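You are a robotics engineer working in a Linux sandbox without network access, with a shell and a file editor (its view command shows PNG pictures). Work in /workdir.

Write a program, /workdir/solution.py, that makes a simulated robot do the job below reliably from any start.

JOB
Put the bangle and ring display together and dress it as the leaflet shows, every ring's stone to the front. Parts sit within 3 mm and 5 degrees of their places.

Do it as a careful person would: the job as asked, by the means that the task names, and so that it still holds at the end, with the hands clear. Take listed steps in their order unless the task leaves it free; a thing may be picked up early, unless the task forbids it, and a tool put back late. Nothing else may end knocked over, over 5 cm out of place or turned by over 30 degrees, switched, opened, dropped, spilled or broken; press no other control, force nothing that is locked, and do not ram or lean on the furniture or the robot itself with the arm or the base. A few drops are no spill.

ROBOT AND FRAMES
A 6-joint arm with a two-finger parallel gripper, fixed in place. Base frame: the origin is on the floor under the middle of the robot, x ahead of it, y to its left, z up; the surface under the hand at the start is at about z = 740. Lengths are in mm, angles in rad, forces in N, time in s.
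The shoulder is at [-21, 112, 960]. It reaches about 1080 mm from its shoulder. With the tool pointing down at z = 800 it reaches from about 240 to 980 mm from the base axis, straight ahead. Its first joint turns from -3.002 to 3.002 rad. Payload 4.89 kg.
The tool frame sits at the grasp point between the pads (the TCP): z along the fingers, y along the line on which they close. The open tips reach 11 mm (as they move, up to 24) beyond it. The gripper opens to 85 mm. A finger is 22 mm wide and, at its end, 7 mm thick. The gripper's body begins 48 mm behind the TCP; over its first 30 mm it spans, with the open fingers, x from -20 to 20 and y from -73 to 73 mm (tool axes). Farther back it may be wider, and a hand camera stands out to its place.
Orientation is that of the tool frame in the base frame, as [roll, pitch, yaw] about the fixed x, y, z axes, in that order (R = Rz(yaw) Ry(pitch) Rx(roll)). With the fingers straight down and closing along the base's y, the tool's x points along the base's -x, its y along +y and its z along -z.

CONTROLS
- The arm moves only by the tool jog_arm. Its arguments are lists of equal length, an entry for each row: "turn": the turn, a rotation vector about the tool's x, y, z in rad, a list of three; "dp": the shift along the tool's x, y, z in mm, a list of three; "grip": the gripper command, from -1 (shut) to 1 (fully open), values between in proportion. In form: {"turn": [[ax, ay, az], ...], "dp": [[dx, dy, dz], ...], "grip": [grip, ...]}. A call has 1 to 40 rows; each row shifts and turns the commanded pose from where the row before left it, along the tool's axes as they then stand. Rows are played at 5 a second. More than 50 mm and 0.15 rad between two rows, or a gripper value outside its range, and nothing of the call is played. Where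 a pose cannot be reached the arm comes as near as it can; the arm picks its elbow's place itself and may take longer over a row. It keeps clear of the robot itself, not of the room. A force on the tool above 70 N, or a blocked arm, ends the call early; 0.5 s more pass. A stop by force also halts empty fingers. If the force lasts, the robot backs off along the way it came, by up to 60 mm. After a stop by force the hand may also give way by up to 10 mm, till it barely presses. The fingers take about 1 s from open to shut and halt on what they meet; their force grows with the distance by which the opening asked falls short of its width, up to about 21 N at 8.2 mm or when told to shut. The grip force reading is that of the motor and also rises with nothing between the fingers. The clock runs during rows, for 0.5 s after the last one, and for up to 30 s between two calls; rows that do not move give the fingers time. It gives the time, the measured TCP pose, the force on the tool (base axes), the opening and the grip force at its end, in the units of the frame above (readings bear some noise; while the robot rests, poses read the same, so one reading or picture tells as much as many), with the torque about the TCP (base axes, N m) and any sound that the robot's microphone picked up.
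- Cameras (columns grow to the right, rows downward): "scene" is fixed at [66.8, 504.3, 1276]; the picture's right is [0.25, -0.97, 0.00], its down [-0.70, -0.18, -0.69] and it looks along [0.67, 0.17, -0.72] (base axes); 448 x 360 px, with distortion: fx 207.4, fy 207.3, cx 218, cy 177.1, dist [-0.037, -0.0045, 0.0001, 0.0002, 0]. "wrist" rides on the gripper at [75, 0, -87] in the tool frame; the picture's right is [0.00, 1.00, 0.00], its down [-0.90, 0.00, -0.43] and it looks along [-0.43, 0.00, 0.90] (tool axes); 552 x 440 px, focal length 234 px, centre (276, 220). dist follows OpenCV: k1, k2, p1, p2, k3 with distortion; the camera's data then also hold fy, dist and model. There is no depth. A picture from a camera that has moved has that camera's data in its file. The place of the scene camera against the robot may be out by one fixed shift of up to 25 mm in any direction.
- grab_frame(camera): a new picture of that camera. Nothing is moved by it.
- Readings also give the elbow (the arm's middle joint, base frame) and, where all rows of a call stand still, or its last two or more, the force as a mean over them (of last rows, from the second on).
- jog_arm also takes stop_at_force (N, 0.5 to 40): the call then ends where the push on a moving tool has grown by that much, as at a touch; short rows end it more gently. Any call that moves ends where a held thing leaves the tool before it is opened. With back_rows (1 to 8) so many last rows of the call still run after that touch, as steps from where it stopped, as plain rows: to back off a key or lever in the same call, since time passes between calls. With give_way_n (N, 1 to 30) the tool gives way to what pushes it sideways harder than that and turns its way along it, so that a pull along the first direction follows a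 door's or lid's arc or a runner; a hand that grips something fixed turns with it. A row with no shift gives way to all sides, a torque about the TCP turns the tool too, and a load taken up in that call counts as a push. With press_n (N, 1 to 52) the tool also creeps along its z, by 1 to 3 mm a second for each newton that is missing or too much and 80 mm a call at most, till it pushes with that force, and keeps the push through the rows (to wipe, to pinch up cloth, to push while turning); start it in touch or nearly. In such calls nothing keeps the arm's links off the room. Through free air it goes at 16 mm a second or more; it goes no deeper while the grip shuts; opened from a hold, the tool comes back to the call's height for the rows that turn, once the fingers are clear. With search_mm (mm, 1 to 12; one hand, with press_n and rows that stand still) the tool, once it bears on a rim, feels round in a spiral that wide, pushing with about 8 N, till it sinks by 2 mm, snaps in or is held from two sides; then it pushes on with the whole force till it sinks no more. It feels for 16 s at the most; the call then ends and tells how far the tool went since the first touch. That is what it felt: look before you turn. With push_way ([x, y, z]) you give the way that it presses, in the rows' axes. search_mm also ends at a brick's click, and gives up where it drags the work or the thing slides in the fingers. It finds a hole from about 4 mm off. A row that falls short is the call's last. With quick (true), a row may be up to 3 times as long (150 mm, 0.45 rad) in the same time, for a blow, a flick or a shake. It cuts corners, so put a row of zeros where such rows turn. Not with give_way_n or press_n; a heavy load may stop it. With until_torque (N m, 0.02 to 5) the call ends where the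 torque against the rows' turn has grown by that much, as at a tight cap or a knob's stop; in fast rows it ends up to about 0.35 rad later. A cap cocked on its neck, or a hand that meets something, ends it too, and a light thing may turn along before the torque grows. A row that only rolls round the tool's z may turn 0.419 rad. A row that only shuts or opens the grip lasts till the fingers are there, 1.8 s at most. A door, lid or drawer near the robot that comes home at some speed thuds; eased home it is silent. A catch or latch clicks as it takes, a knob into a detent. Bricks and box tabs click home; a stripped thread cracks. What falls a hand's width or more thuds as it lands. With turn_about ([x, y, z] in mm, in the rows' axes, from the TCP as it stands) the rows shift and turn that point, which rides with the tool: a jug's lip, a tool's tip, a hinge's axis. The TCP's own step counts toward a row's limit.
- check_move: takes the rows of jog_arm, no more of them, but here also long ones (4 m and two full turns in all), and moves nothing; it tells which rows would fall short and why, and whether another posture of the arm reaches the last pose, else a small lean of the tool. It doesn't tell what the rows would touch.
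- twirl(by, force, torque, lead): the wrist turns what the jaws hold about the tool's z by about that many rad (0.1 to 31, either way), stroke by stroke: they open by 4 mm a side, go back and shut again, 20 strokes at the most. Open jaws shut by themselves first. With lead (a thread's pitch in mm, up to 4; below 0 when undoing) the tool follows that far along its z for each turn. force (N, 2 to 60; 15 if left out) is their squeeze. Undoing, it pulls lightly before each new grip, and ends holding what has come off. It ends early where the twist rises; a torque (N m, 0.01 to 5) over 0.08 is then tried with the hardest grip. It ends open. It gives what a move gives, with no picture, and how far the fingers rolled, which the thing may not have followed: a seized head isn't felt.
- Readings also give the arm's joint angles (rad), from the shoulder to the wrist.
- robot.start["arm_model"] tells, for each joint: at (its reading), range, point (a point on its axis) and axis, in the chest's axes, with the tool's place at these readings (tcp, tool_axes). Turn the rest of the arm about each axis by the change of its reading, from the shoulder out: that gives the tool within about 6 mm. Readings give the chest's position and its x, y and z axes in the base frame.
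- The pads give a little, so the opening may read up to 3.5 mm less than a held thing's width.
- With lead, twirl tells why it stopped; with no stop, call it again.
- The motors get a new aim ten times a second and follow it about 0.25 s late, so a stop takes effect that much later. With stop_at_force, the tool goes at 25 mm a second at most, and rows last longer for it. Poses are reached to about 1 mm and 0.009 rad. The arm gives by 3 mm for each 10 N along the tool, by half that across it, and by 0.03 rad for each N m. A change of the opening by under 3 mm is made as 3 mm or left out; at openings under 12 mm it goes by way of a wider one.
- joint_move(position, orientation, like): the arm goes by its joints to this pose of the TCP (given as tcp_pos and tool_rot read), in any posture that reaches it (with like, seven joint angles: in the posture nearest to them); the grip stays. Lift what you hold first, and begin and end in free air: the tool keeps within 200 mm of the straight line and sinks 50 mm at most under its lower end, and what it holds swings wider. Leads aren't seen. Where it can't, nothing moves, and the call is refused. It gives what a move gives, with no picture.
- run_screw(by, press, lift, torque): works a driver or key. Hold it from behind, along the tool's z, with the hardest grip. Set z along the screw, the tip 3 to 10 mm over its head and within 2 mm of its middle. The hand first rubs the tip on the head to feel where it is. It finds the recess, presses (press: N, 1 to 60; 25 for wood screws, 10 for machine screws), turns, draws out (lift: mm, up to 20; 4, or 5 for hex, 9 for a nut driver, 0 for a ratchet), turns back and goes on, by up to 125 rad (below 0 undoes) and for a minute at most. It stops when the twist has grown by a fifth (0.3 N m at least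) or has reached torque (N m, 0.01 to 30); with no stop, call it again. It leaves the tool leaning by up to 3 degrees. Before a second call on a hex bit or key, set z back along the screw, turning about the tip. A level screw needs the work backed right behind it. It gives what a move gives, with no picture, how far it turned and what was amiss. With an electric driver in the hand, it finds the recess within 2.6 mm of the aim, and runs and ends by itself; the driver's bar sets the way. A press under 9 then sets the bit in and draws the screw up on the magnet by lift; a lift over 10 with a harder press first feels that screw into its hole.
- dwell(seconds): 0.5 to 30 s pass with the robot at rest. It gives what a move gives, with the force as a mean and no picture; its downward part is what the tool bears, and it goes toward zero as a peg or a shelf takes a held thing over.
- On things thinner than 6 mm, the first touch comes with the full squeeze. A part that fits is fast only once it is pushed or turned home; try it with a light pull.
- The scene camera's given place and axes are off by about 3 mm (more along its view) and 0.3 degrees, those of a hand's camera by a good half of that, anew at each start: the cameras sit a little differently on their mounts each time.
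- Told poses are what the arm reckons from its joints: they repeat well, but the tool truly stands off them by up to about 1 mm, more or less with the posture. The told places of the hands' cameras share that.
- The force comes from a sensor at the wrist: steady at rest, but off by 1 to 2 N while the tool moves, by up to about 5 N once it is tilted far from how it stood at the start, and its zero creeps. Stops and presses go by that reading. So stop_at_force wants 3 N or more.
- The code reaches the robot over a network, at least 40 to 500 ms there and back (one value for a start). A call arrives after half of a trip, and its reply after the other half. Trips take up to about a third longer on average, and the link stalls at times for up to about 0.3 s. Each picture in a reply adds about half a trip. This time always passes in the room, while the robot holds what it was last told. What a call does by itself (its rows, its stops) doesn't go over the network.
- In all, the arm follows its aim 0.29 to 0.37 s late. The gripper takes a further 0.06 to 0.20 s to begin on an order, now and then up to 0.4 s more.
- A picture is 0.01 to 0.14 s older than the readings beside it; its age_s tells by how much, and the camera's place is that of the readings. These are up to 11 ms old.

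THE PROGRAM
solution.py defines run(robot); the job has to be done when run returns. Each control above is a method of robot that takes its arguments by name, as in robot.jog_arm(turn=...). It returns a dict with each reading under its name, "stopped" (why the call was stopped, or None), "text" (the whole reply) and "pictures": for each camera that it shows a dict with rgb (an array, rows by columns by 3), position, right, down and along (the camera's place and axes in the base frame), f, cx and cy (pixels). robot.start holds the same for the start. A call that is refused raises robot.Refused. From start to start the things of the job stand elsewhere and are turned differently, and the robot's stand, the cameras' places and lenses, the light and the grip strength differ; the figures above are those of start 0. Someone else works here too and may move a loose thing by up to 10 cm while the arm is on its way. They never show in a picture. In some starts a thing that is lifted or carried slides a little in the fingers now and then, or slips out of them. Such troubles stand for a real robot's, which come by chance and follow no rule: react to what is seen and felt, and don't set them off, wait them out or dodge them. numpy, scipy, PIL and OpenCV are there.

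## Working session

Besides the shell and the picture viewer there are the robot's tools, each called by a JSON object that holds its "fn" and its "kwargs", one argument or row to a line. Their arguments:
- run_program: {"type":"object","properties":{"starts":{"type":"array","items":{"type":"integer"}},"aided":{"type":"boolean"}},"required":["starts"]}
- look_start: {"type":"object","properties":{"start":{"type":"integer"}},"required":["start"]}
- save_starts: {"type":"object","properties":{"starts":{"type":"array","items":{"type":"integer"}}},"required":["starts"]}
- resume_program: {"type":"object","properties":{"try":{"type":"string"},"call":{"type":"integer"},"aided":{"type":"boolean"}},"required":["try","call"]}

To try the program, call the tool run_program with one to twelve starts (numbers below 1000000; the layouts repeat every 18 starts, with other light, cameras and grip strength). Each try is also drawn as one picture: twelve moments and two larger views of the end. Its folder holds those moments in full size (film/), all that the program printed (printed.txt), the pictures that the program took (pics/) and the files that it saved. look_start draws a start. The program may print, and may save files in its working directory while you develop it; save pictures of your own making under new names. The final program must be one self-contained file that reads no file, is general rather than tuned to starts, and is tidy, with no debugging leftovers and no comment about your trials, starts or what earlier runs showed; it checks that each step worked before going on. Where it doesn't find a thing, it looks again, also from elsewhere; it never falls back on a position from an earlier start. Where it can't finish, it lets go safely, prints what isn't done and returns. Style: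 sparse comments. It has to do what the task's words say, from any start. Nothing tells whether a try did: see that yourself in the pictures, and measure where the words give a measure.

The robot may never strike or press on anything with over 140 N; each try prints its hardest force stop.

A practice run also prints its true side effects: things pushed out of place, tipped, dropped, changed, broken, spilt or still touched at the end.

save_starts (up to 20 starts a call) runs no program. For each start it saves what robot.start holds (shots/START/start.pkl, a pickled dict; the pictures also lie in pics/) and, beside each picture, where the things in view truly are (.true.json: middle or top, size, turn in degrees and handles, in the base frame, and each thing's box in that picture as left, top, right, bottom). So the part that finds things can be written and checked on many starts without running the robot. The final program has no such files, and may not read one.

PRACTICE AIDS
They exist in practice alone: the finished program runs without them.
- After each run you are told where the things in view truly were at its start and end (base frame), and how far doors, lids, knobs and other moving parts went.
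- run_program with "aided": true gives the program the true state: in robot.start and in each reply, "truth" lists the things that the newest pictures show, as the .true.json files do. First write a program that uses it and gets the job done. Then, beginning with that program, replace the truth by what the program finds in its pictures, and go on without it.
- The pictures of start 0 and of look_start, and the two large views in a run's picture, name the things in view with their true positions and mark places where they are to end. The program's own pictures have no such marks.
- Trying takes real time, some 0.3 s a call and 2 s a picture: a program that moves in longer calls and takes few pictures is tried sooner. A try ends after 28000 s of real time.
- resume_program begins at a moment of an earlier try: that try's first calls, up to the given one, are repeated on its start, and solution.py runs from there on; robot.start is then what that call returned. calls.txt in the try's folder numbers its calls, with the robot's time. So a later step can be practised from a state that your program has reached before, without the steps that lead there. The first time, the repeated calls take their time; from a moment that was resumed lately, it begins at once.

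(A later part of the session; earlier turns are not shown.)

```bash
cd /workdir && cat src/d_vision.py src/e_find.py
```

```text
# ---------------------------------------------------------------- pictures

# Hue and its half range in the plane of (log R/G, log B/G), and the strengths where a colour begins and is sure.
COLOURS = {'wood': (-33, 22, 0.08, 0.17), 'beech': (-75, 32, 0.12, 0.22), 'gilt': (-72, 20, 0.2, 0.42),
           'red': (-8, 16, 0.35, 0.65), 'green': (-152, 35, 0.06, 0.3), 'blue': (120, 30, 0.08, 0.35),
           'orange': (-41, 20, 0.15, 0.55), 'purple': (66, 27, 0.07, 0.3), 'pink': (14, 27, 0.07, 0.22),
           'cream': (-62, 30, 0.04, 0.085)}


def ramp(v, low, high):
    return np.clip((v - low) / (high - low), 0, 1)


def sample(image, uv):
    rows = uv.reshape(-1, 1, 2).astype(np.float32)
    parts = [cv2.remap(image, rows[i:i + 30000], None, cv2.INTER_LINEAR, borderMode=cv2.BORDER_CONSTANT)
             for i in range(0, len(rows), 30000)]
    return np.concatenate(parts).reshape(uv.shape[:-1] + image.shape[2:])


def camera_pose(picture):
    axes = Rotation.from_matrix(np.array([picture[k] for k in ('right', 'down', 'along')]).T)
    return pose(picture['position'], axes.as_matrix())


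def table_grey(pictures):
    """The commonest near-neutral colour, which is the table's."""
    rgb = np.vstack([cv2.blur(p['rgb'], (5, 5))[::4, ::4].reshape(-1, 3) for p in pictures]) + 4.0
    rgb = rgb[(rgb[:, 1] > 0.6 * np.percentile(rgb[:, 1], 60)) & (rgb.max(1) < 250)]
    tint = np.log(rgb[:, [0, 2]] / rgb[:, [1]])
    centre = np.zeros(2)
    for radius in (0.2, 0.12, 0.08, 0.05, 0.04):
        near = np.linalg.norm(tint - centre, axis=1) < radius
        if near.any():
            centre, grey = np.median(tint[near], axis=0), np.median(rgb[near, 1])
    return grey * np.exp([centre[0], 0, centre[1]])


class View:
    """One picture with its camera; the hand is masked out of the wrist camera's."""

    def __init__(self, picture, grey, tool=None, width=None):
        self.f, self.centre = picture['f'], np.array([picture['cx'], picture['cy']])
        self.K = np.array([[self.f, 0, self.centre[0]], [0, self.f, self.centre[1]], [0, 0, 1]])
        self.picture, rgb = picture, picture['rgb']
        if picture.get('dist') is not None:
            lens = self.K.copy()
            lens[1, 1] = picture.get('fy', self.f)
            rgb = cv2.undistort(rgb, lens, np.array(picture['dist'], float), None, self.K)
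        self.rgb = rgb.astype(np.float32)
        self.told = self.camera = camera_pose(picture)
        self.tool, self.width = tool, width
        level = np.log((cv2.GaussianBlur(self.rgb, (0, 0), 0.6) + 4) / grey.astype(np.float32))
        a, b = level[..., 0] - level[..., 1], level[..., 2] - level[..., 1]
        self.light, self.strength, self.hue = level.mean(2), np.hypot(a, b), np.degrees(np.arctan2(b, a))
        self.maps = {}
        self.open = np.zeros(rgb.shape[:2], np.float32)
        self.open[2:-2, 2:-2] = 1
        if tool is not None:
            self.open *= 1 - self.cover(placed(hand(int(round(width)))[:-2], tool), 3)

    def pixels(self, Q):
        return Q[..., :2] / np.maximum(Q[..., 2:], 1.0) * self.f + self.centre

    def project(self, P):
        Q = apply(inv(self.camera), P)
        return np.where(Q[..., 2:] > 20, self.pixels(Q), -99.0)

    def on_level(self, uv, z):
        uv = np.asarray(uv, float)
        rays = np.concatenate([(uv - self.centre) / self.f, np.ones(uv.shape[:-1] + (1,))], -1) @ self.camera[:3, :3].T
        return self.camera[:3, 3] + rays * (z - self.camera[2, 3]) / np.minimum(rays[..., 2:], -1e-3)

    def nearness(self):
        """A weight for each pixel that falls off with the distance of the table it shows."""
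        rows, columns = self.open.shape
        table = self.on_level(np.stack(np.meshgrid(np.linspace(0, columns, 24), np.linspace(0, rows, 24)), -1), TABLE)
        far = np.linalg.norm(table - self.camera[:3, 3], axis=2)
        return cv2.resize(((300 / np.maximum(far, 200)) ** 2 * (far < 1800)).astype(np.float32), (columns, rows))

    def cover(self, solids, grow=0):
        mask = np.zeros(self.rgb.shape[:2], np.uint8)
        for s, T in solids:
            Q = apply(inv(self.camera) @ T, s.corners)
            if Q[:, 2].min() < 10:
                Q = apply(inv(self.camera) @ T, s.skin(s.reach / 8))
                Q = Q[Q[:, 2] > 10]
            if len(Q) > 2:
                cv2.fillConvexPoly(mask, cv2.convexHull(np.round(self.pixels(Q)).astype(np.int32)), 1)
        return cv2.dilate(mask, np.ones((2 * grow + 1,) * 2, np.uint8))

    def masking(self, solids):
        view = copy.copy(self)
        view.open = self.open * (1 - self.cover(solids, 3))
        return view

    def colour(self, name):
        """How surely each pixel shows the named material."""
        if name not in self.maps:
            light, strength = self.light, self.strength
            if name == 'black':
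                sure = ramp(-light, 0.35, 0.7)
            elif name == 'paper':
                sure = ramp(light, 0.15, 0.33) * ramp(-strength, -0.3, -0.18)
            elif name.startswith('silver'):
                sure = ramp(light, 0.1, 0.35) * ramp(-strength, -0.2, -0.1)
            elif name == 'bare':
                sure = ramp(-np.abs(light + 0.15), -0.6, -0.45) * ramp(-strength, -0.16, -0.1)
            elif name == 'print':
                busy = cv2.GaussianBlur(np.abs(light - cv2.GaussianBlur(light, (0, 0), 1.5)).clip(0, 0.1), (0, 0), 5)
                sure = ramp(busy, 0.012, 0.03) * ramp(cv2.GaussianBlur(self.colour('paper'), (0, 0), 4), 0.1, 0.4)
            else:
                plain = name.split()[0]
                hue, spread, low, high = COLOURS[plain]
                off = np.abs((self.hue - hue + 180) % 360 - 180)
                sure = ramp(-off, -spread, -0.6 * spread) * ramp(strength, low, high)
                if name != plain:
                    pale = ramp(-off, -1.3 * spread, -0.8 * spread) * ramp(strength, 0.06, 0.2)
                    beside = cv2.dilate(ramp(sure, 0.3, 0.7), np.ones((5, 5)))
                    sure = np.maximum(sure, beside * np.maximum(pale * ramp(light, -0.3, 0.0), ramp(light, 0.35, 0.6)))
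                elif name == 'wood':
                    sure *= ramp(-light, -0.4, -0.2) * ramp(-strength, -0.9, -0.65)
                elif name == 'beech':
                    sure *= ramp(light, -0.45, -0.15)
                elif name == 'cream':
                    sure = np.maximum(sure * ramp(light, -0.55, -0.3), np.maximum(
                        ramp(light, 0.35, 0.5), ramp(self.rgb.min(2), 225, 245))) * ramp(-strength, -0.27, -0.2)
            self.maps[name] = sure.astype(np.float32)
        return self.maps[name]


# ---------------------------------------------------------------- fitting shapes to pictures

def rim(view, points, C, spacing):
    """Points along the outline of a convex cloud as the view sees it, with their outward normals."""
    uv = view.pixels(apply(C, points))
    order = cv2.convexHull(uv.astype(np.float32), returnPoints=False)[:, 0]
    a, b = order, np.roll(order, -1)
    edge = uv[b] - uv[a]
    length = np.linalg.norm(edge, axis=1) + 1e-9
    ends = np.cumsum(length)
    at = np.linspace(0, ends[-1], int(np.clip(ends[-1] / spacing, 12, 240)), endpoint=False) + 1e-6
    i = np.searchsorted(ends, at).clip(0, len(ends) - 1)
    t = (1 - (ends[i] - at) / length[i])[:, None]
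    normal = edge[i][:, ::-1] * (1, -1) / length[i, None]
    normal *= np.sign(np.sum(normal * (uv[a[i]] - uv.mean(0)), axis=1))[:, None]
    return points[a[i]] * (1 - t) + points[b[i]] * t, normal


def mouth(view, tube, C):
    """The edges round a bore: a ring's bore is lined with metal, a bangle's shows what lies behind it."""
    hoops = sorted((apply(tube.at, circle(tube.bore, z)) for z in (-tube.h, tube.h)),
                   key=lambda hoop: np.linalg.norm(apply(C, hoop.mean(0))))
    for own, other in (hoops,) if tube.bore == RING_BORE else (hoops, hoops[::-1]):
        P, N = rim(view, own, C, 2.5)
        fence = view.pixels(apply(C, other)).astype(np.float32)
        keep = [tube.bore == RING_BORE or cv2.pointPolygonTest(fence, tuple(uv), False) >= 0
                for uv in view.pixels(apply(C, P))]
        yield P[keep], -N[keep]


def outline(view, solids, C, others=()):
    """Visible outline points of a shape whose pose in the camera's frame is C, solid by solid."""
    found = []
    for s in solids:
        corners = apply(s.at, s.corners)
        if s.colour is None or apply(C, corners)[:, 2].min() < 15:
            continue
        P, N = rim(view, corners, C, 2.5)
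        if getattr(s, 'bore', 0):
            for H, M in mouth(view, s, C):
                P, N = np.vstack([P, H]), np.vstack([N, M])
        uv = view.pixels(apply(C, P))
        keep = np.all((uv > 3) & (uv < np.array(view.open.shape[::-1]) - 4), axis=1)
        keep &= sample(view.open, uv) > 0.99
        P, N = P[keep], N[keep]
        if len(P):
            W = apply(view.camera @ C, P)
            towards = view.camera[:3, 3] - W
            towards /= np.linalg.norm(towards, axis=1)[:, None]
            steps = np.cumsum(np.linspace(1.0, 12.0, 36))
            rays = (W[:, None] + towards[:, None] * steps[:, None]).reshape(-1, 3)
            near = placed([o for o in solids if o is not s], view.camera @ C) + list(others)
            clear = distance(near, rays, 1.0).reshape(len(P), -1).min(1) > -0.25
            if s.colour in ('wood', 'cream'):
                alike = view.cover([(o, T) for o, T in near if o.colour == s.colour])
                clear &= sample(alike, uv[keep] + 2.5 * N) == 0
            if clear.any():
                found.append((s, P[clear], N[clear]))
    return found


def edges(view, colour, uv, normal, radius):
    """How far along each normal the material ends, and how clearly."""
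    t = np.arange(-radius - 3, radius + 3.01, 0.5)
    at = uv[:, None] + normal[:, None] * t[:, None]
    along = normal[:, None, ::-1] * (0.7, -0.7)
    one, other = sample(view.rgb, at + along), sample(view.rgb, at - along)
    rgb = (one + other) / 2
    sure = sample(view.colour(colour), at)
    n = len(t) - 12
    inner = sum(sure[:, k:k + n] for k in (1, 2, 3, 4)) / 4
    outer = sum(sure[:, k:k + n] for k in (8, 9, 10, 11)) / 4
    step = np.linalg.norm(rgb[:, 2:] - rgb[:, :-2], axis=2)
    middle = step[:, 5:5 + n]
    peak = (middle >= step[:, 4:4 + n]) & (middle >= step[:, 6:6 + n])
    clarity = np.maximum(inner - outer, 0) + 0.1 * inner
    if colour.endswith('shiny'):
        # Glints hide the colour, so any crisp edge that runs the right way counts.
        clarity = np.maximum(clarity, 0.6 * ramp(middle - np.linalg.norm(one - other, axis=2)[:, 6:-6], 2, 10))
    merit = peak * clarity * np.sqrt(middle) * np.exp(-0.5 * (t[6:-6] / (radius + 0.5)) ** 2)
    row, best = np.arange(len(uv)), merit.argmax(1)
    left, top, right = (step[row, best + k] for k in (4, 5, 6))
    fine = np.clip(0.25 * (right - left) / np.maximum(2 * top - left - right, 1e-6), -0.25, 0.25)
    return t[6 + best] + fine, np.minimum(1.6 * clarity[row, best], 1) * ramp(top, 2, 10) * (merit[row, best] > 0)


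def solve(sightings, spread, radii, others=()):
    """Finds the parameters x that lay the outlines of sightings(x) on their edges.

    sightings(x) lists (view, solids, pose in the camera's frame); spread is the prior on x.
    """
    spread = np.array(spread, float)
    free = np.flatnonzero(spread)
    x = np.zeros(len(spread))
    for radius in radii:
        marks = []
        for i, (view, solids, C) in enumerate(sightings(x)):
            for s, P, N in outline(view, solids, C, others):
                uv = view.pixels(apply(C, P))
                offset, weight = edges(view, s.colour, uv, N, radius)
                marks.append((i, P, N, np.sum(uv * N, axis=1) + offset, weight))
        if not marks:
            break
        weight = np.concatenate([m[4] for m in marks])

        def misses(x):
            seen = sightings(x)
            return np.concatenate([np.sum(seen[i][0].pixels(apply(seen[i][2], P)) * N, axis=1) - goal
                                   for i, P, N, goal, _ in marks])

        r = misses(x)
        J = np.stack([(misses(x + 0.01 * np.eye(len(x))[k]) - r) / 0.01 for k in free], 1)
        dx = np.zeros(len(free))
        for scale in (radius, radius / 2, radius / 4, radius / 4):
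            w = weight / (1 + ((r + J @ dx) / max(scale, 0.6)) ** 2) ** 2
            prior = 1 / spread[free] ** 2
            dx = -np.linalg.solve(J.T @ (J * w[:, None]) + np.diag(prior), J.T @ (w * r) + prior * x[free])
        x[free] += dx
    return x


def nudge(x):
    """The pose for three shifts in mm and three turns in degrees."""
    return pose(x[:3], cv2.Rodrigues(np.radians(x[3:6]))[0])


ON_TABLE = (30, 30, 0, 0, 0, 25)


def refine(solids, T, views, spread=ON_TABLE, frame=None, radii=(6, 4, 3, 2, 2), others=()):
    """The pose near T that fits the views best.

    It moves along and about the axes of frame, as freely as spread says: six sizes, or rows of likely nudges.
    """
    frame = pose(T[:3, 3]) if frame is None else frame
    rest = inv(frame) @ T
    eyes = [inv(v.camera) @ frame for v in views]
    ways = np.array(spread if np.ndim(spread) == 2 else np.diag(spread), float)
    sizes = np.linalg.norm(ways, axis=1)
    ways /= np.maximum(sizes, 1e-9)[:, None]

    def sightings(x):
        there = nudge(x @ ways) @ rest
        return [(v, solids, eye @ there) for v, eye in zip(views, eyes)]

    return frame @ nudge(solve(sightings, sizes, radii, others) @ ways) @ rest


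def support(solids, T, views, others=(), slack=1.2):
    """The share of the visible outline that lies on a fitting edge, and the number of points judged."""
    votes = {}
    for view in views:
        C = inv(view.camera) @ T
        for s, P, N in outline(view, solids, C, others):
            offset, weight = edges(view, s.colour, view.pixels(apply(C, P)), N, 2)
            votes.setdefault(s.colour, []).append(weight * ramp(-np.abs(offset), -slack - 0.6, -slack + 0.4))
    if not votes:
        return 0.0, 0
    votes = [np.concatenate(v) for v in votes.values()]
    mean = np.average([np.log(v.mean() + 0.04) for v in votes], weights=[len(v) ** 0.5 for v in votes])
    return float(np.exp(mean) - 0.04), sum(map(len, votes))


# ---------------------------------------------------------------- finding things

def resting(kind, variant, upset=False):
    """The ways a part can lie on a level top, each with the range of yaws to try."""
    if not upset:
        return [{'board': (np.eye(4), 180), 'post': (shift(z=14) @ spin(X, 90), 180), 'bar': (shift(z=23), 180),
                 'bangle': (shift(z=7.5), 0), 'cone': (np.eye(4), 0), 'ring': (shift(z=4.5), 360)}[kind]]
    if kind == 'cone':
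        droop = np.degrees(np.arctan2(CONE_RADIUS - CONE_HIGH, CONE_HEIGHTS[variant] - CONE_FOOT))
        lying = shift(z=CONE_RADIUS) @ spin(X, 90) @ shift(z=-CONE_FOOT / 2)
        return [(lying, 360), (shift(0, -8, 0) @ spin(X, droop) @ shift(0, 8, 0) @ lying, 360)]
    if kind == 'bangle':
        return [(shift(z=BANGLE_RADIUS) @ spin(X, 90), 180)]
    if kind == 'ring':
        return [(shift(z=RING_RADIUS) @ spin(X, 90) @ spin(Z, 50), 360)]
    return []


class Chart:
    """Colour evidence from several views, on level grids over the table."""

    def __init__(self, views, centre, half, cell, hidden=()):
        self.views, self.cell = views, cell
        steps = np.arange(-half, half + 1, cell)
        self.xy = np.stack(np.meshgrid(centre[0] + steps, centre[1] + steps), -1)
        self.weights = [v.nearness() * v.open * (1 - v.cover(hidden, 2)) for v in views]
        self.layers = {}

    def layer(self, colour, z):
        if (colour, z) not in self.layers:
            plane = np.array([[self.cell, 0, self.xy[0, 0, 0]], [0, self.cell, self.xy[0, 0, 1]], [0, 0, z], [0, 0, 1]])
            total = sum(cv2.warpPerspective(cv2.merge([v.colour(colour) * w, w]), v.K @ inv(v.camera)[:3] @ plane,
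                                            self.xy.shape[:2], flags=cv2.INTER_LINEAR | cv2.WARP_INVERSE_MAP)
                        for v, w in zip(self.views, self.weights))
            self.layers[colour, z] = total[..., 0] / (total[..., 1] + 0.05)
        return self.layers[colour, z]

    def bare(self, solids):
        """The distance of each cell from all but bare table and these solids."""
        cells = np.concatenate([self.xy, np.full(self.xy.shape[:2] + (1,), TABLE + 10)], 2)
        under = distance(solids, cells.reshape(-1, 3)).reshape(cells.shape[:2]) < 30
        empty = ((self.layer('bare', TABLE) > 0.6) | under).astype(np.uint8)
        return cv2.distanceTransform(empty, cv2.DIST_L2, 3) * self.cell

    def cells(self, points):
        return (points[:, :2] - self.xy[0, 0]) / self.cell

    def spots(self, solids, rest, yaws, count):
        """Likely poses of a shape that lies like rest, best first, each with its score."""
        points = apply(rest, skin(solids, 6))
        radius = np.linalg.norm(points[:, :2], axis=1).max()
        steps = np.arange(-int((radius + 16) / self.cell), int((radius + 16) / self.cell) + 1) * self.cell
        grid = np.stack(np.meshgrid(steps, steps), -1).reshape(-1, 2)
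        colours = {s.colour.split()[0] for s in solids if s.colour} - {'silver'}
        slices = []
        for colour in colours:
            own = placed([s for s in solids if s.colour and s.colour.startswith(colour)], rest)
            heights = np.concatenate([apply(T, s.corners)[:, 2] for s, T in own])
            shares = (0.75,) if np.ptp(heights) < 33 else (0.2, 0.5, 0.75)
            for share in shares:
                z = round(heights.min() + share * np.ptp(heights))
                d = distance(own, np.c_[grid, np.full(len(grid), z)]).reshape(len(steps), -1)
                inside, halo = ramp(-d, -self.cell * 0.7, 0), (d > 4.5) & (d < 14)
                if inside.any():
                    slices.append((self.layer(colour, z), (inside / inside.sum() - halo / halo.sum()).astype(np.float32),
                                   1 / len(shares) / len(colours)))
        angles = np.linspace(0, yaws, max(1, int(np.radians(yaws) * radius / 7)), endpoint=False)
        middle = (len(steps) // 2,) * 2
        best, turn = np.full(self.xy.shape[:2], -1.0), np.zeros(self.xy.shape[:2])
        for yaw in angles:
            M = cv2.getRotationMatrix2D(middle, -yaw, 1)
            score = sum(w * cv2.filter2D(layer, -1, cv2.warpAffine(kernel, M, kernel.shape), borderType=cv2.BORDER_CONSTANT)
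                        for layer, kernel, w in slices)
            turn[score > best] = yaw
            best = np.maximum(best, score)
        found = []
        for _ in range(count):
            i = np.unravel_index(best.argmax(), best.shape)
            if best[i] < 0.08:
                break
            found.append((float(best[i]), shift(*self.xy[i]) @ spin(Z, turn[i]) @ rest))
            best[np.linalg.norm(self.xy - self.xy[i], axis=2) < 22] = -1
        return found


def nearest_views(views, point, count=4):
    """The closest views that have the point in sight."""
    seeing = [v for v in views if sample(v.open, v.project(point[None]))[0] > 0.5]
    return sorted(seeing, key=lambda v: np.linalg.norm(v.camera[:3, 3] - point))[:count]


def find_leaflet(views):
    """Tries each long side of the printed white patch in each view as the leaflet's lower edge."""
    solids, trials, patches = shape('leaflet'), [], []
    for view in views:
        printed = view.colour('print') * view.open
        white = ((view.colour('paper') * view.open > 0.5) & (cv2.dilate(printed, np.ones((15, 15))) > 0.7)).astype(np.uint8)
        count, labels = cv2.connectedComponents(cv2.morphologyEx(white, cv2.MORPH_CLOSE, np.ones((3, 3))))
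        hulls = [cv2.convexHull(cv2.findNonZero((labels == i).astype(np.uint8)))
                 for i in np.argsort(np.bincount(labels.ravel())[1:])[-4:] + 1]
        hull = max(hulls, key=cv2.contourArea, default=None)
        if hull is None or cv2.contourArea(hull) < 1500:
            continue
        patches.append((view, cv2.fillConvexPoly(np.zeros_like(white), hull, 1)[::3, ::3] * view.open[::3, ::3]))
        corners = view.on_level(cv2.approxPolyDP(hull, 2.5, True)[:, 0], TABLE)
        for a, b in zip(corners, np.roll(corners, -1, 0)):
            if 60 < np.linalg.norm(b - a) < 460:
                along = unit(a - b)
                trials += [flat(*middle[:2], heading(along)) for middle in (a - 211 * along, b + 211 * along)]

    def overlap(T):
        faces = [(v.cover(placed(solids[:1], T))[::3, ::3] * v.open[::3, ::3], patch) for v, patch in patches]
        return np.mean([(face * patch).sum() / np.maximum(face, patch).sum() for face, patch in faces])

    fits = [refine(solids, T, views, radii=(12, 9, 6, 4, 2)) for T in sorted(trials, key=overlap)[-3:]]
    best = max(fits, key=lambda T: overlap(T) + support(solids, T, views, slack=2.0)[0], default=None)
    return best if best is not None and min(overlap(best), support(solids, best, views, slack=2.0)[0]) > 0.45 else None
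```

```bash
cd /workdir && cat src/f_plan.py src/g_eyes.py
```

```text
# ---------------------------------------------------------------- grasps and plans

DOWN = spin(X, 180)


class Grasp:
    """A hold on a part; a positive tilt leans the hand back so that its camera is uppermost."""

    def __init__(self, contact, tilt, span, depth, side=0.0, merit=0.0, slack=12.0):
        self.at = contact @ DOWN @ spin(Y, tilt) @ shift(side, 0, depth - tip(span))
        self.span, self.opening, self.merit = span, min(span + slack, 85.0), merit


def low(height, tilt):
    """Depth and side offset that bring the pads' lowest corner this far below the contact."""
    s, c = abs(np.sin(np.radians(tilt))), np.cos(np.radians(tilt))
    edge = 11.0 if abs(tilt) < 12 else min(11.0, height / (s + c) * (1.4 if abs(tilt) < 30 else 1.0))
    return (height - edge * s) / c, np.sign(tilt) * (11 - edge)


@lru_cache(None)
def grasps(kind, variant, use):
    """The holds for fitting a part, or for merely moving it."""
    here = np.eye(4)
    if kind == 'post':
        found = [Grasp(shift(z=z), t - 90, 28, *low(12, t), -abs(t - 45) / 10 - abs(z) / 30)
                 for t in (45, 36, 52, 25) for z in (0, 20, -20)]
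        if use == 'move':
            found += [Grasp(spin(Y, 90), t, 28, *low(12, t), 1) for t in (0, 20)]
        return found
    if kind == 'bar':
        found = [Grasp(here, t, BLOCK, *low(16, t), -abs(t) / 10) for t in (0, 15, -15, 28)]
        if use == 'move':
            found += [Grasp(shift(x) @ spin(X, roll), t, 2 * BAR_RADIUS, depth, 0, -1 - abs(roll) / 20 - t / 20, 9)
                      for x in (-42, 42) for t in (0, 15, 28)
                      for roll, depth in ((18, 7 - t / 8), (-18, 7 - t / 8), (28, 4 - t / 8), (-28, 4 - t / 8))]
        return found
    if kind == 'bangle':
        if use == 'fit':
            return [Grasp(here, 90 + t, 2 * BANGLE_RADIUS, 12, 0, -abs(t) / 8) for t in (0, 15, -15)]
        tilts = (45, 50, 40) if use == 'hang' else (0, 20, 45)
        return [Grasp(here, t, 2 * BANGLE_RADIUS, *low(6, t), -abs(t - tilts[0]) / 10) for t in tilts]
    if kind == 'cone':
        tilts = (28, 36, 44, 51, -45) + ((20,) if variant != 'tall' else ())
        return [Grasp(shift(z=9), t, 2 * CONE_RADIUS, *low(7.2, t), -abs(t - 28) / 10) for t in tilts]
    if kind == 'ring':
        return [Grasp(spin(Z, yaw + skew), t, 2 * RING_RADIUS, *low(3.3, t), -abs(t) / 6 - abs(skew) / 6 - (yaw > 0), 9)
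                for yaw in (-90, 90) for t in (0, 10, -10, 22, -22) for skew in (0, 18, -18)]
    return []


class Planner:
    """Chooses holds and postures that keep clear of everything."""

    def __init__(self, arm, room):
        self.arm, self.room, self.links = arm, room, arm.links

    def comfort(self, T):
        """Merit of a posture: within easy reach, over known ground and near the present one."""
        q = self.links.inverse(T)
        if q is None or q[2] < 0.12:
            return None
        stray = self.room.stray(np.array([T[:3, 3] - 240 * T[:3, 2], apply(T, (80, 0, -97))]))
        return -(10 * max(0.6 - q[2], 0) + 8 * max(abs(q[5]) - 2.7, 0) + 8 * max(abs(np.cos(q[4])) - 0.75, 0)
                 + stray / 12 + 0.25 * abs(q[5] - self.arm.q[5]))

    def stance(self, part, grasp, poses, ways=(), base=(), best=-30.0):
        """The best of these part poses for the hand to hold it in, as (merit, pose), or None.

        The hand must be free to leave backwards, and to come by each of the shifts in ways.
        """
        things = self.room.solids((part, *base))
        under = [s for p in base for s in p.solids()]
        rated = []
        for P in poses:
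            T = P @ grasp.at
            if T[2, 2] < -0.25:
                ease = [self.comfort(W) for W in (T, T @ shift(z=-60), *(pose(w) @ T for w in ways))]
                if None not in ease:
                    rated.append((min(ease), P, T))
        found = None
        for ease, P, T in sorted(rated, key=lambda r: -r[0]):
            if ease + 12 <= best:
                break
            gap = 12.0
            for W, width in ((T, grasp.opening), (T, grasp.span), (T @ shift(z=-30), grasp.opening),
                             (T @ shift(z=-60), grasp.opening), *((pose(w) @ T, grasp.span) for w in ways)):
                clear, table = self.room.gap(W, width, things)
                if table < 0.6 or under and self.room.gap(W, width, under)[0] < 0.6:
                    clear = -99.0
                gap = min(gap, clear)
                if gap < 0.5 or ease + self.worth(gap) <= best:
                    break
            else:
                best = ease + self.worth(gap)
                found = best, P
        return found

    @staticmethod
    def worth(gap):
        return 12 - (12 - gap) ** 2 / 12

    def transfer(self, part, use, goals, ways, base, start=None):
        """The best grasp to take a part to one of the goals, as (merit, grasp, pose now, pose then)."""
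        turns = symmetries(part.kind)
        now = [(part.T if start is None else start) @ S for S in turns]
        rests_on = [p for p in self.room.parts if p is not part and p.T is not None and p.kind in ('board', 'bar', 'cone')
                    and (p.mounted or p.kind == 'board') and distance(p.solids(), apply(now[0], part.skin)).min() < 4]
        best = None
        for grasp in sorted(grasps(part.kind, part.variant, use), key=lambda g: -g.merit):
            floor = -30.0 if best is None else best[0] - grasp.merit - 12
            pick = self.stance(part, grasp, now, [25 * Z], rests_on, floor)
            if pick is None:
                continue
            floor = -30.0 if best is None else best[0] - grasp.merit - pick[0]
            place = self.stance(part, grasp, [G @ S for G in goals for S in turns], ways, base, floor)
            if place is not None:
                best = pick[0] + place[0] + grasp.merit, grasp, pick[1], place[1]
        return best

    def viewpoint(self, points, span, load, ignore, shunned, yaws=range(0, 360, 20), tilts=(25, 10, 40, 52)):
        """A tool pose whose camera has the points in plain view from span away, unlike the shunned poses."""
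        target = (points.min(0) + points.max(0)) / 2
        sight = apply(self.arm.mount, (0, -0.15 * span, span))
        solids, screens = self.room.solids(), self.room.solids(ignore)
        rated = []
        for yaw, tilt in itertools.product(yaws, tilts):
            T = pose(target) @ spin(Z, yaw) @ DOWN @ spin(Y, tilt) @ pose(-sight)
            ease = self.comfort(T)
            if ease is not None:
                like = sum(np.exp(-(np.linalg.norm(rotvec(inv(S) @ T)) / 1.2) ** 2) for S in shunned)
                rated.append((ease - abs(tilt - tilts[0]) / 12 - 12 * like, T))
        best, found = -60.0, None
        points = points[::max(len(points) // 16, 1)]
        for ease, T in sorted(rated, key=lambda r: -r[0]):
            if ease <= best:
                break
            gap = min(self.room.gap(T, self.arm.width, solids, load))
            if gap > 10 and (load is None or apply(T, load)[:, 2].min() > TABLE + 40):
                eye = apply(T, self.arm.mount[:3, 3])
                rays = points[:, None] + (eye - points)[:, None] * np.linspace(0.04, 0.9, 40)[:, None]
                hidden = (distance(screens, rays.reshape(-1, 3), 1.0).reshape(len(points), -1).min(1) < 0).mean()
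                merit = ease - 15 * hidden - max(25 - gap, 0) / 4
                if merit > best:
                    best, found = merit, T
        return found


# ---------------------------------------------------------------- looking

# How freely a fit may move a part that sits on the stand, in the board's axes.
PLAY = {'post': (2, 2, 6, 2, 2, 2), 'bar': (2, 2, 6, 2, 2, 2), 'cone': (2, 2, 6, 3, 3, 0),
        'bangle': (8, 0.5, 0.5, 0, 4, 4), 'ring': (0.5, 0.5, 3, 3, 3, 20)}


class Eyes:
    """Takes the arm to where it can see, and keeps the room's model true."""

    def __init__(self, robot):
        self.robot = robot
        self.arm = Arm(robot)
        self.room = Room(self.arm.links)
        self.planner = Planner(self.arm, self.room)
        self.grey = table_grey([robot.start['pictures']['wrist']])
        self.fix = np.eye(4)
        self.held = self.hold = self.grasp = self.chart = self.bare = None
        self.done = []
        self.leaflet, self.board, self.post, self.bar = (Part(kind) for kind in ('leaflet', 'board', 'post', 'bar'))
        self.bangles = {c: Part('bangle', c) for step in BANGLE_STEPS for c in step}
        self.cones = [Part('cone', size, pin=pin) for pin, size in enumerate(CONE_ROW)]
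        self.rings = {c: Part('ring', c, pin=pin) for pin, c in enumerate(RING_ROW)}
        self.kit = [self.post, self.bar, *self.bangles.values(), *self.cones, *self.rings.values()]
        self.room.parts = [self.leaflet, self.board] + self.kit

    def go(self, T):
        """Takes the hand, and what it holds, round everything to the pose T."""
        goal = self.arm.links.inverse(T, 0.0)
        load = None if self.held is None else apply(self.hold, self.held.skin)
        path = None if goal is None else self.room.route(self.arm.q, goal, self.arm.width, load, height=95.0)
        if path is None:
            raise Trouble('there is no free way for the arm')
        stopped = self.arm.run_path(path, T)
        if stopped:
            raise Trouble(f'the arm was stopped: {stopped}')

    def rise(self):
        height = TABLE + 330 - self.arm.T[2, 3]
        if height > 5:
            self.go(self.arm.links.forward(self.room.raised(self.arm.q, height)))

    def load(self):
        return [] if self.held is None else self.held.solids(self.arm.T @ self.hold)

    def develop(self, picture, tool, width):
        view = View(picture, self.grey, tool, width)
        view.camera = view.told @ self.fix
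        return view

    def look(self, T=None):
        if T is not None:
            self.go(T)
        return self.develop(self.robot.grab_frame(camera='wrist')['pictures']['wrist'], self.arm.T, self.arm.width)

    def views_of(self, points, span, count, ignore=(), **options):
        """Pictures of the points from count different sides."""
        views = []
        load = None if self.held is None else apply(self.hold, self.held.skin)
        for _ in range(count):
            for longer in (1.0, 1.25, 1.6, 2.2):
                T = self.planner.viewpoint(points, span * longer, load, ignore, [v.tool for v in views], **options)
                if T is not None:
                    views.append(self.look(T).masking(self.load()))
                    break
        return views

    def overhead(self, point, yaws):
        """Pictures from high over a point, or as near to it as the arm goes."""
        base, views = self.arm.links.base, []
        out = (point - base) * (1, 1, 0)
        for yaw in yaws:
            for radius in np.clip(np.linalg.norm(out), 480, 720) - np.array([0, 60, -60, 120]):
                T = flat(*(base + radius * unit(out))[:2], heading(out) + 180 + yaw, 360) @ DOWN
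                if self.planner.comfort(T) is not None and min(self.room.gap(T, 85, self.room.solids())) > 15:
                    views.append(self.look(T).masking(self.load()))
                    break
        return views

    # The board, and the stand that grows on it.

    def find_board(self):
        """Finds the board and the leaflet; returns the pictures taken for it."""
        start, board = self.robot.start['pictures'], self.board
        first = self.develop(start['wrist'], self.arm.T, self.arm.width)
        views = [View(start['scene'], table_grey([start['scene']])), first]
        ahead = self.arm.T[:3, 3] - self.arm.links.base
        self.arm.line(shift(z=max(TABLE + 360 - self.arm.T[2, 3], 0)) @ self.arm.T)
        for swing in (0, 35, -35, 70, -70):
            spots = Chart(views, self.arm.links.base, 1050, 7).spots(board.shape, flat(0, 0, 0), 180, 1)
            if spots and spots[0][0] > 0.3:
                above = self.overhead(spots[0][1][:3, 3], (-135, -45, 45, 135))
                self.grey = table_grey([v.picture for v in above])
                above = [self.develop(v.picture, v.tool, v.width) for v in above]
                T = refine(board.shape, spots[0][1], above, radii=(10, 7, 4, 3, 2))
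                if support(board.shape, T, above, slack=2.5)[0] > 0.6:
                    board.T = T
                    self.leaflet.T = find_leaflet(above + [self.develop(first.picture, first.tool, first.width)])
                    return above
            views += self.overhead(self.arm.links.base + apply(spin(Z, swing), ahead), (0, 120))
        raise Trouble('the board was not found')

    def calibrate(self, views):
        """Fits the camera's true place on the hand to the board's edges, and tells the board's front from its back."""
        board, others = self.board, self.room.solids((self.board,))

        def there(x):
            return board.T @ nudge(np.array([x[0], x[1], 0, 0, 0, x[2]]))

        x = solve(lambda x: [(v, board.shape, inv(v.told @ nudge(x[3:])) @ there(x)) for v in views],
                  (10, 10, 10, 2.5, 2.5, 2.5, 0.25, 0.25, 0.25), (5, 3, 2, 2), others)
        self.fix, T = nudge(x[3:]), there(x)
        log('calibrate', x)
        for view in views:
            view.camera = view.told @ self.fix

        def pins(T):
            tops = np.array([(x, PIN_Y, BOARD_TOP + PIN_HEIGHT - 1) for x in PIN_X if x])
            around = tops[:, None] + circle(9, 0, 8)
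            return sum((np.abs(sample(v.rgb, v.project(apply(T, tops)))
                               - np.median(sample(v.rgb, v.project(apply(T, around))), axis=1)).sum(1)
                        * sample(v.open, v.project(apply(T, tops)))).sum() for v in views)

        board.T = max((T, T @ spin(Z, 180)), key=pins)

    def stand(self, without=None):
        """The board and the parts plugged into it: the parts, and their shape in the board's frame."""
        parts = [self.board] + [p for p in (self.post, self.bar, *self.cones) if p.mounted and p is not without]
        return parts, [moved(s, inv(self.board.T) @ p.T) for p in parts for s in p.shape]

    def align(self, view, point, without=None):
        """How the stand in this view is shifted from its model near a point; None if it is not there."""
        parts, solids = self.stand(without)
        others = self.room.solids(parts) + self.load()
        T = refine(solids, self.board.T, [view], (2, 2, 0, 0, 0, 0.3), pose(point), (6, 4, 3, 2), others)
        share, count = support(solids, T, [view], others)
        D = T @ inv(self.board.T)
        log(' align', round(share, 2), count, apply(D, point) - point, np.degrees(rotvec(D))[2:])
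        return D if share > 0.45 and np.linalg.norm(apply(D, point) - point) < 4 else None

    def measure_stand(self, lost=False):
        """Measures afresh where the stand is; if it is lost, looks for it from high up first."""
        board = self.board
        parts, solids = self.stand()
        riders = [board] + [p for p in self.kit if p.mounted]

        def adopt(guesses, views):
            fits = [refine(solids, T, views, radii=(10, 7, 4, 3, 2), others=self.room.solids(riders)) for T in guesses]
            shares = [support(solids, T, views, self.room.solids(parts), 1.6)[0] for T in fits]
            log(' stand', np.round(shares, 2), [((T - board.T)[:2, 3], np.degrees(rotvec(T @ inv(board.T)))[2:]) for T in fits])
            if max(shares, default=0) < 0.5:
                return False
            D = fits[np.argmax(shares)] @ inv(board.T)
            for part in riders:
                part.T = D @ part.T
            return True

        for yaws in ((-45, 135), (45, -135), (0, 180)):
            if lost:
                self.rise()
                views = self.overhead(board.T[:3, 3], yaws)
                spots = Chart(views, board.T[:3, 3], 400, 5).spots(board.shape, flat(0, 0, 0), 180, 2)
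                if not adopt([board.T] + [T if T[:3, 0] @ board.T[:3, 0] > 0 else T @ spin(Z, 180) for _, T in spots], views):
                    continue
            corners = apply(board.T, board.shape[0].corners)
            if adopt([board.T], self.views_of(corners, 300, 2, riders, tilts=(10, 25, 0, -10))):
                return
            lost = True
        raise Trouble('the board was not found again')

    # The parts.

    @staticmethod
    def lose(part, last):
        part.T, part.mounted, part.last = None, False, last[:3, 3]

    def rate(self, part, guess, views, spread=ON_TABLE, frame=None, radii=(7, 5, 3, 2, 2)):
        """Fits a part near the guess; returns how well the views bear it out, and its pose."""
        others = self.room.solids((part,))
        T = refine(part.shape, guess, views, spread, frame, radii, others)
        if part.kind in ('bangle', 'cone'):
            T = T @ spin(Z, heading(T[:3, :3].T @ guess[:3, 0]))
        share, count = support(part.shape, T, views, others)
        return share * count / (count + 8), T

    def best_fit(self, part, guesses, views, mounted):
        """The best fit from the most promising of the guesses, as (share, pose)."""
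        others = self.room.solids((part,))
        guesses = sorted(guesses, key=lambda T: -support(part.shape, T, views, others, 2.5)[0])[:3]
        if not mounted:
            return max((self.rate(part, T, views) for T in guesses), key=lambda fit: fit[0])
        return max((self.rate(part, T, views, PLAY[part.kind], pose(T[:3, 3], self.board.T[:3, :3])) for T in guesses),
                   key=lambda fit: fit[0])

    def sight(self, part, views, needed=0.4):
        """Fits a part to close views of the place where it is thought to be; tells whether it is there."""
        guesses = [part.T]
        if part.kind == 'ring':
            band = part.T if part.mounted else refine(part.shape[:1], part.T, views, (30, 30, 0, 0, 0, 0))
            guesses = [band @ spin(Z, yaw) for yaw in range(0, 360, 15)]
        elif part.kind == 'bangle' and part.mounted:
            guesses = [pose(x * self.board.T[:3, 0]) @ part.T for x in range(-15, 16, 3)]
        share, T = self.best_fit(part, guesses, views, part.mounted)
        log(' sight', part, round(share, 2), (T - part.T)[:3, 3], np.degrees(rotvec(T @ inv(part.T))))
        if share > needed:
            part.T = T
        return share > needed

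    def candidates(self, part, chart, count, upset=False):
        """Places in the chart where a part like this may lie, best first, as (merit, pose, variant)."""
        known, found = self.room.solids((part,)), []
        ways = resting(part.kind, part.variant) + (resting(part.kind, part.variant, True) if upset else [])
        for (rest, yaws), level in itertools.product(ways, (0, BOARD_TOP) if upset else (0,)):
            for score, T in chart.spots(part.shape, flat(0, 0, 0, level) @ rest, yaws, count):
                over_board = distance(self.board.solids(), np.array([[*T[:2, 3], TABLE + 15]]))[0] < 0
                if score > 0.15 and over_board == (level > 0) and distance(known, apply(T, part.skin)).min() > -4:
                    near = nearest_views(chart.views, T[:3, 3], 5)
                    variants = CONE_HEIGHTS if part.kind == 'cone' else (part.variant,)
                    fits = [(*self.rate(Part(part.kind, v), T, near, radii=(4, 3, 2, 2)), v) for v in variants]
                    share, T, variant = max(fits, key=lambda fit: fit[0])
                    found.append((share + score, T, variant))
        found.sort(key=lambda f: -f[0])
        log(' candidates', part, [(round(m, 2), T[:2, 3].round(), v) for m, T, v in found])
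        return found

    def perches(self, part):
        """The places on the stand where a part may have come to rest."""
        if part.kind == 'bangle':
            places = [on_bar(x) for x in range(-126, 127, 4) if abs(x) > 28 and self.bar.mounted]
        elif part.kind == 'ring':
            places = [on_cone(c.pin) @ spin(Z, yaw) for c in self.cones if c.mounted for yaw in range(0, 360, 20)]
        else:
            places = [home(part)] if part is not self.bar or self.post.mounted else []
        return [self.board.T @ T for T in places]

    def confirm(self, part, T, mounted=False):
        """Takes a close look at a likely place; tells whether the part is there."""
        part.T, part.mounted = T, mounted
        points = apply(T, part.skin)
        span = 150 + 0.5 * np.linalg.norm(np.ptp(points, axis=0))
        views = self.views_of(points, span, 1, (part,), tilts=(10, 25, 0, 40, 52))
        if not self.sight(part, views, 0.5):
            part.T, part.mounted = None, False
        return part.T is not None

    def sweeps(self, centre):
        """Pictures of ever more of the table, each lot with the middle and half width of what it shows."""
        yield self.views_of(centre[None], 300, 2, self.kit), centre, 260
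        yield self.views_of(centre[None], 380, 2, self.kit, tilts=(40, 52, 25)), centre, 400
        middle = self.board.T[:3, 3]
        yield self.views_of(middle[None] + 90 * Z, 300, 3, self.kit, tilts=(25, 10, 40)), middle, 300
        for point in sorted(middle + circle(330, 0, 7), key=lambda p: np.linalg.norm(p - centre)):
            if self.room.stray([point]) < 150:
                yield self.views_of(point[None], 340, 2, self.kit), point, 330

    def find(self, part):
        """Looks for a part: round where it was last seen, on the stand, and then all over the table."""
        log('FIND', part, part.last)
        tried = []
        centre = self.board.T[:3, 3] if part.last is None else np.array([*part.last[:2], TABLE])
        for views, centre, half in self.sweeps(centre):
            chart = Chart(views, centre, half, 2.5, self.room.solids((self.board,))[1:])
            likely = [(merit - 0.25, T, False) for merit, T, variant in self.candidates(part, chart, 4, True)
                      if variant == part.variant and merit > 0.55]
            if views and self.perches(part):
                share, T = self.best_fit(part, self.perches(part), views, True)
                likely += [(share, T, True)] if share > 0.35 else []
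            for _, T, mounted in sorted(likely, key=lambda place: -place[0])[:3]:
                if sum(apart(T, other) < 12 for other in tried) < 2:
                    tried.append(T)
                    if self.confirm(part, T, mounted):
                        return
        raise Trouble(f'the {part} was not found')

    def search(self, views):
        """Looks for all parts in the views, large ones first; returns the likely places of each."""
        centre, places = self.board.T[:3, 3], {}
        for part in self.kit:
            part.T = None
        chart = Chart(views, centre, 620, 3, self.room.solids((self.board,))[1:])
        cones = self.candidates(self.cones[1], chart, 9)
        for part in self.kit:
            if part is self.rings[RING_ROW[0]]:
                chart = Chart(views, centre, 620, 3, self.room.solids()[1:])
            found = cones if part.kind == 'cone' else self.candidates(part, chart, 5)
            places[part] = [(merit, T) for merit, T, variant in found if variant == part.variant and merit > 0.45
                            and all(p.T is None or apart(p.T, T) > 20 for p in self.kit)]
            if places[part] and places[part][0][0] > 0.7:
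                part.T = places[part][0][1]
        self.room.mark_ground()
        return places

    def survey(self):
        """Finds the board, the leaflet and as many of the parts as can be seen."""
        views, board = self.find_board(), self.board
        self.search(views)
        views += self.views_of(apply(board.T, board.shape[0].corners), 270, 4, (board,), tilts=(10, 25, 0, -10))
        self.calibrate(views)
        for kinds in (('post', 'bar', 'cone'), ('bangle', 'ring')):
            seen = [p.T[:3, 3] for p in self.kit if p.kind in kinds and p.T is not None]
            if seen:
                views += self.views_of(np.median(seen, axis=0)[None], 340, 3, self.kit)
        for part, places in self.search(views).items():
            if part.kind == 'ring' or part.T is None:
                any(self.confirm(part, T) for _, T in places)
        self.room.mark_ground()
        solids = [s for p in self.kit if p.T is not None for s in p.solids()]
        self.chart = Chart(views, board.T[:3, 3], 620, 5, solids)
        self.bare = self.chart.bare(solids)
```

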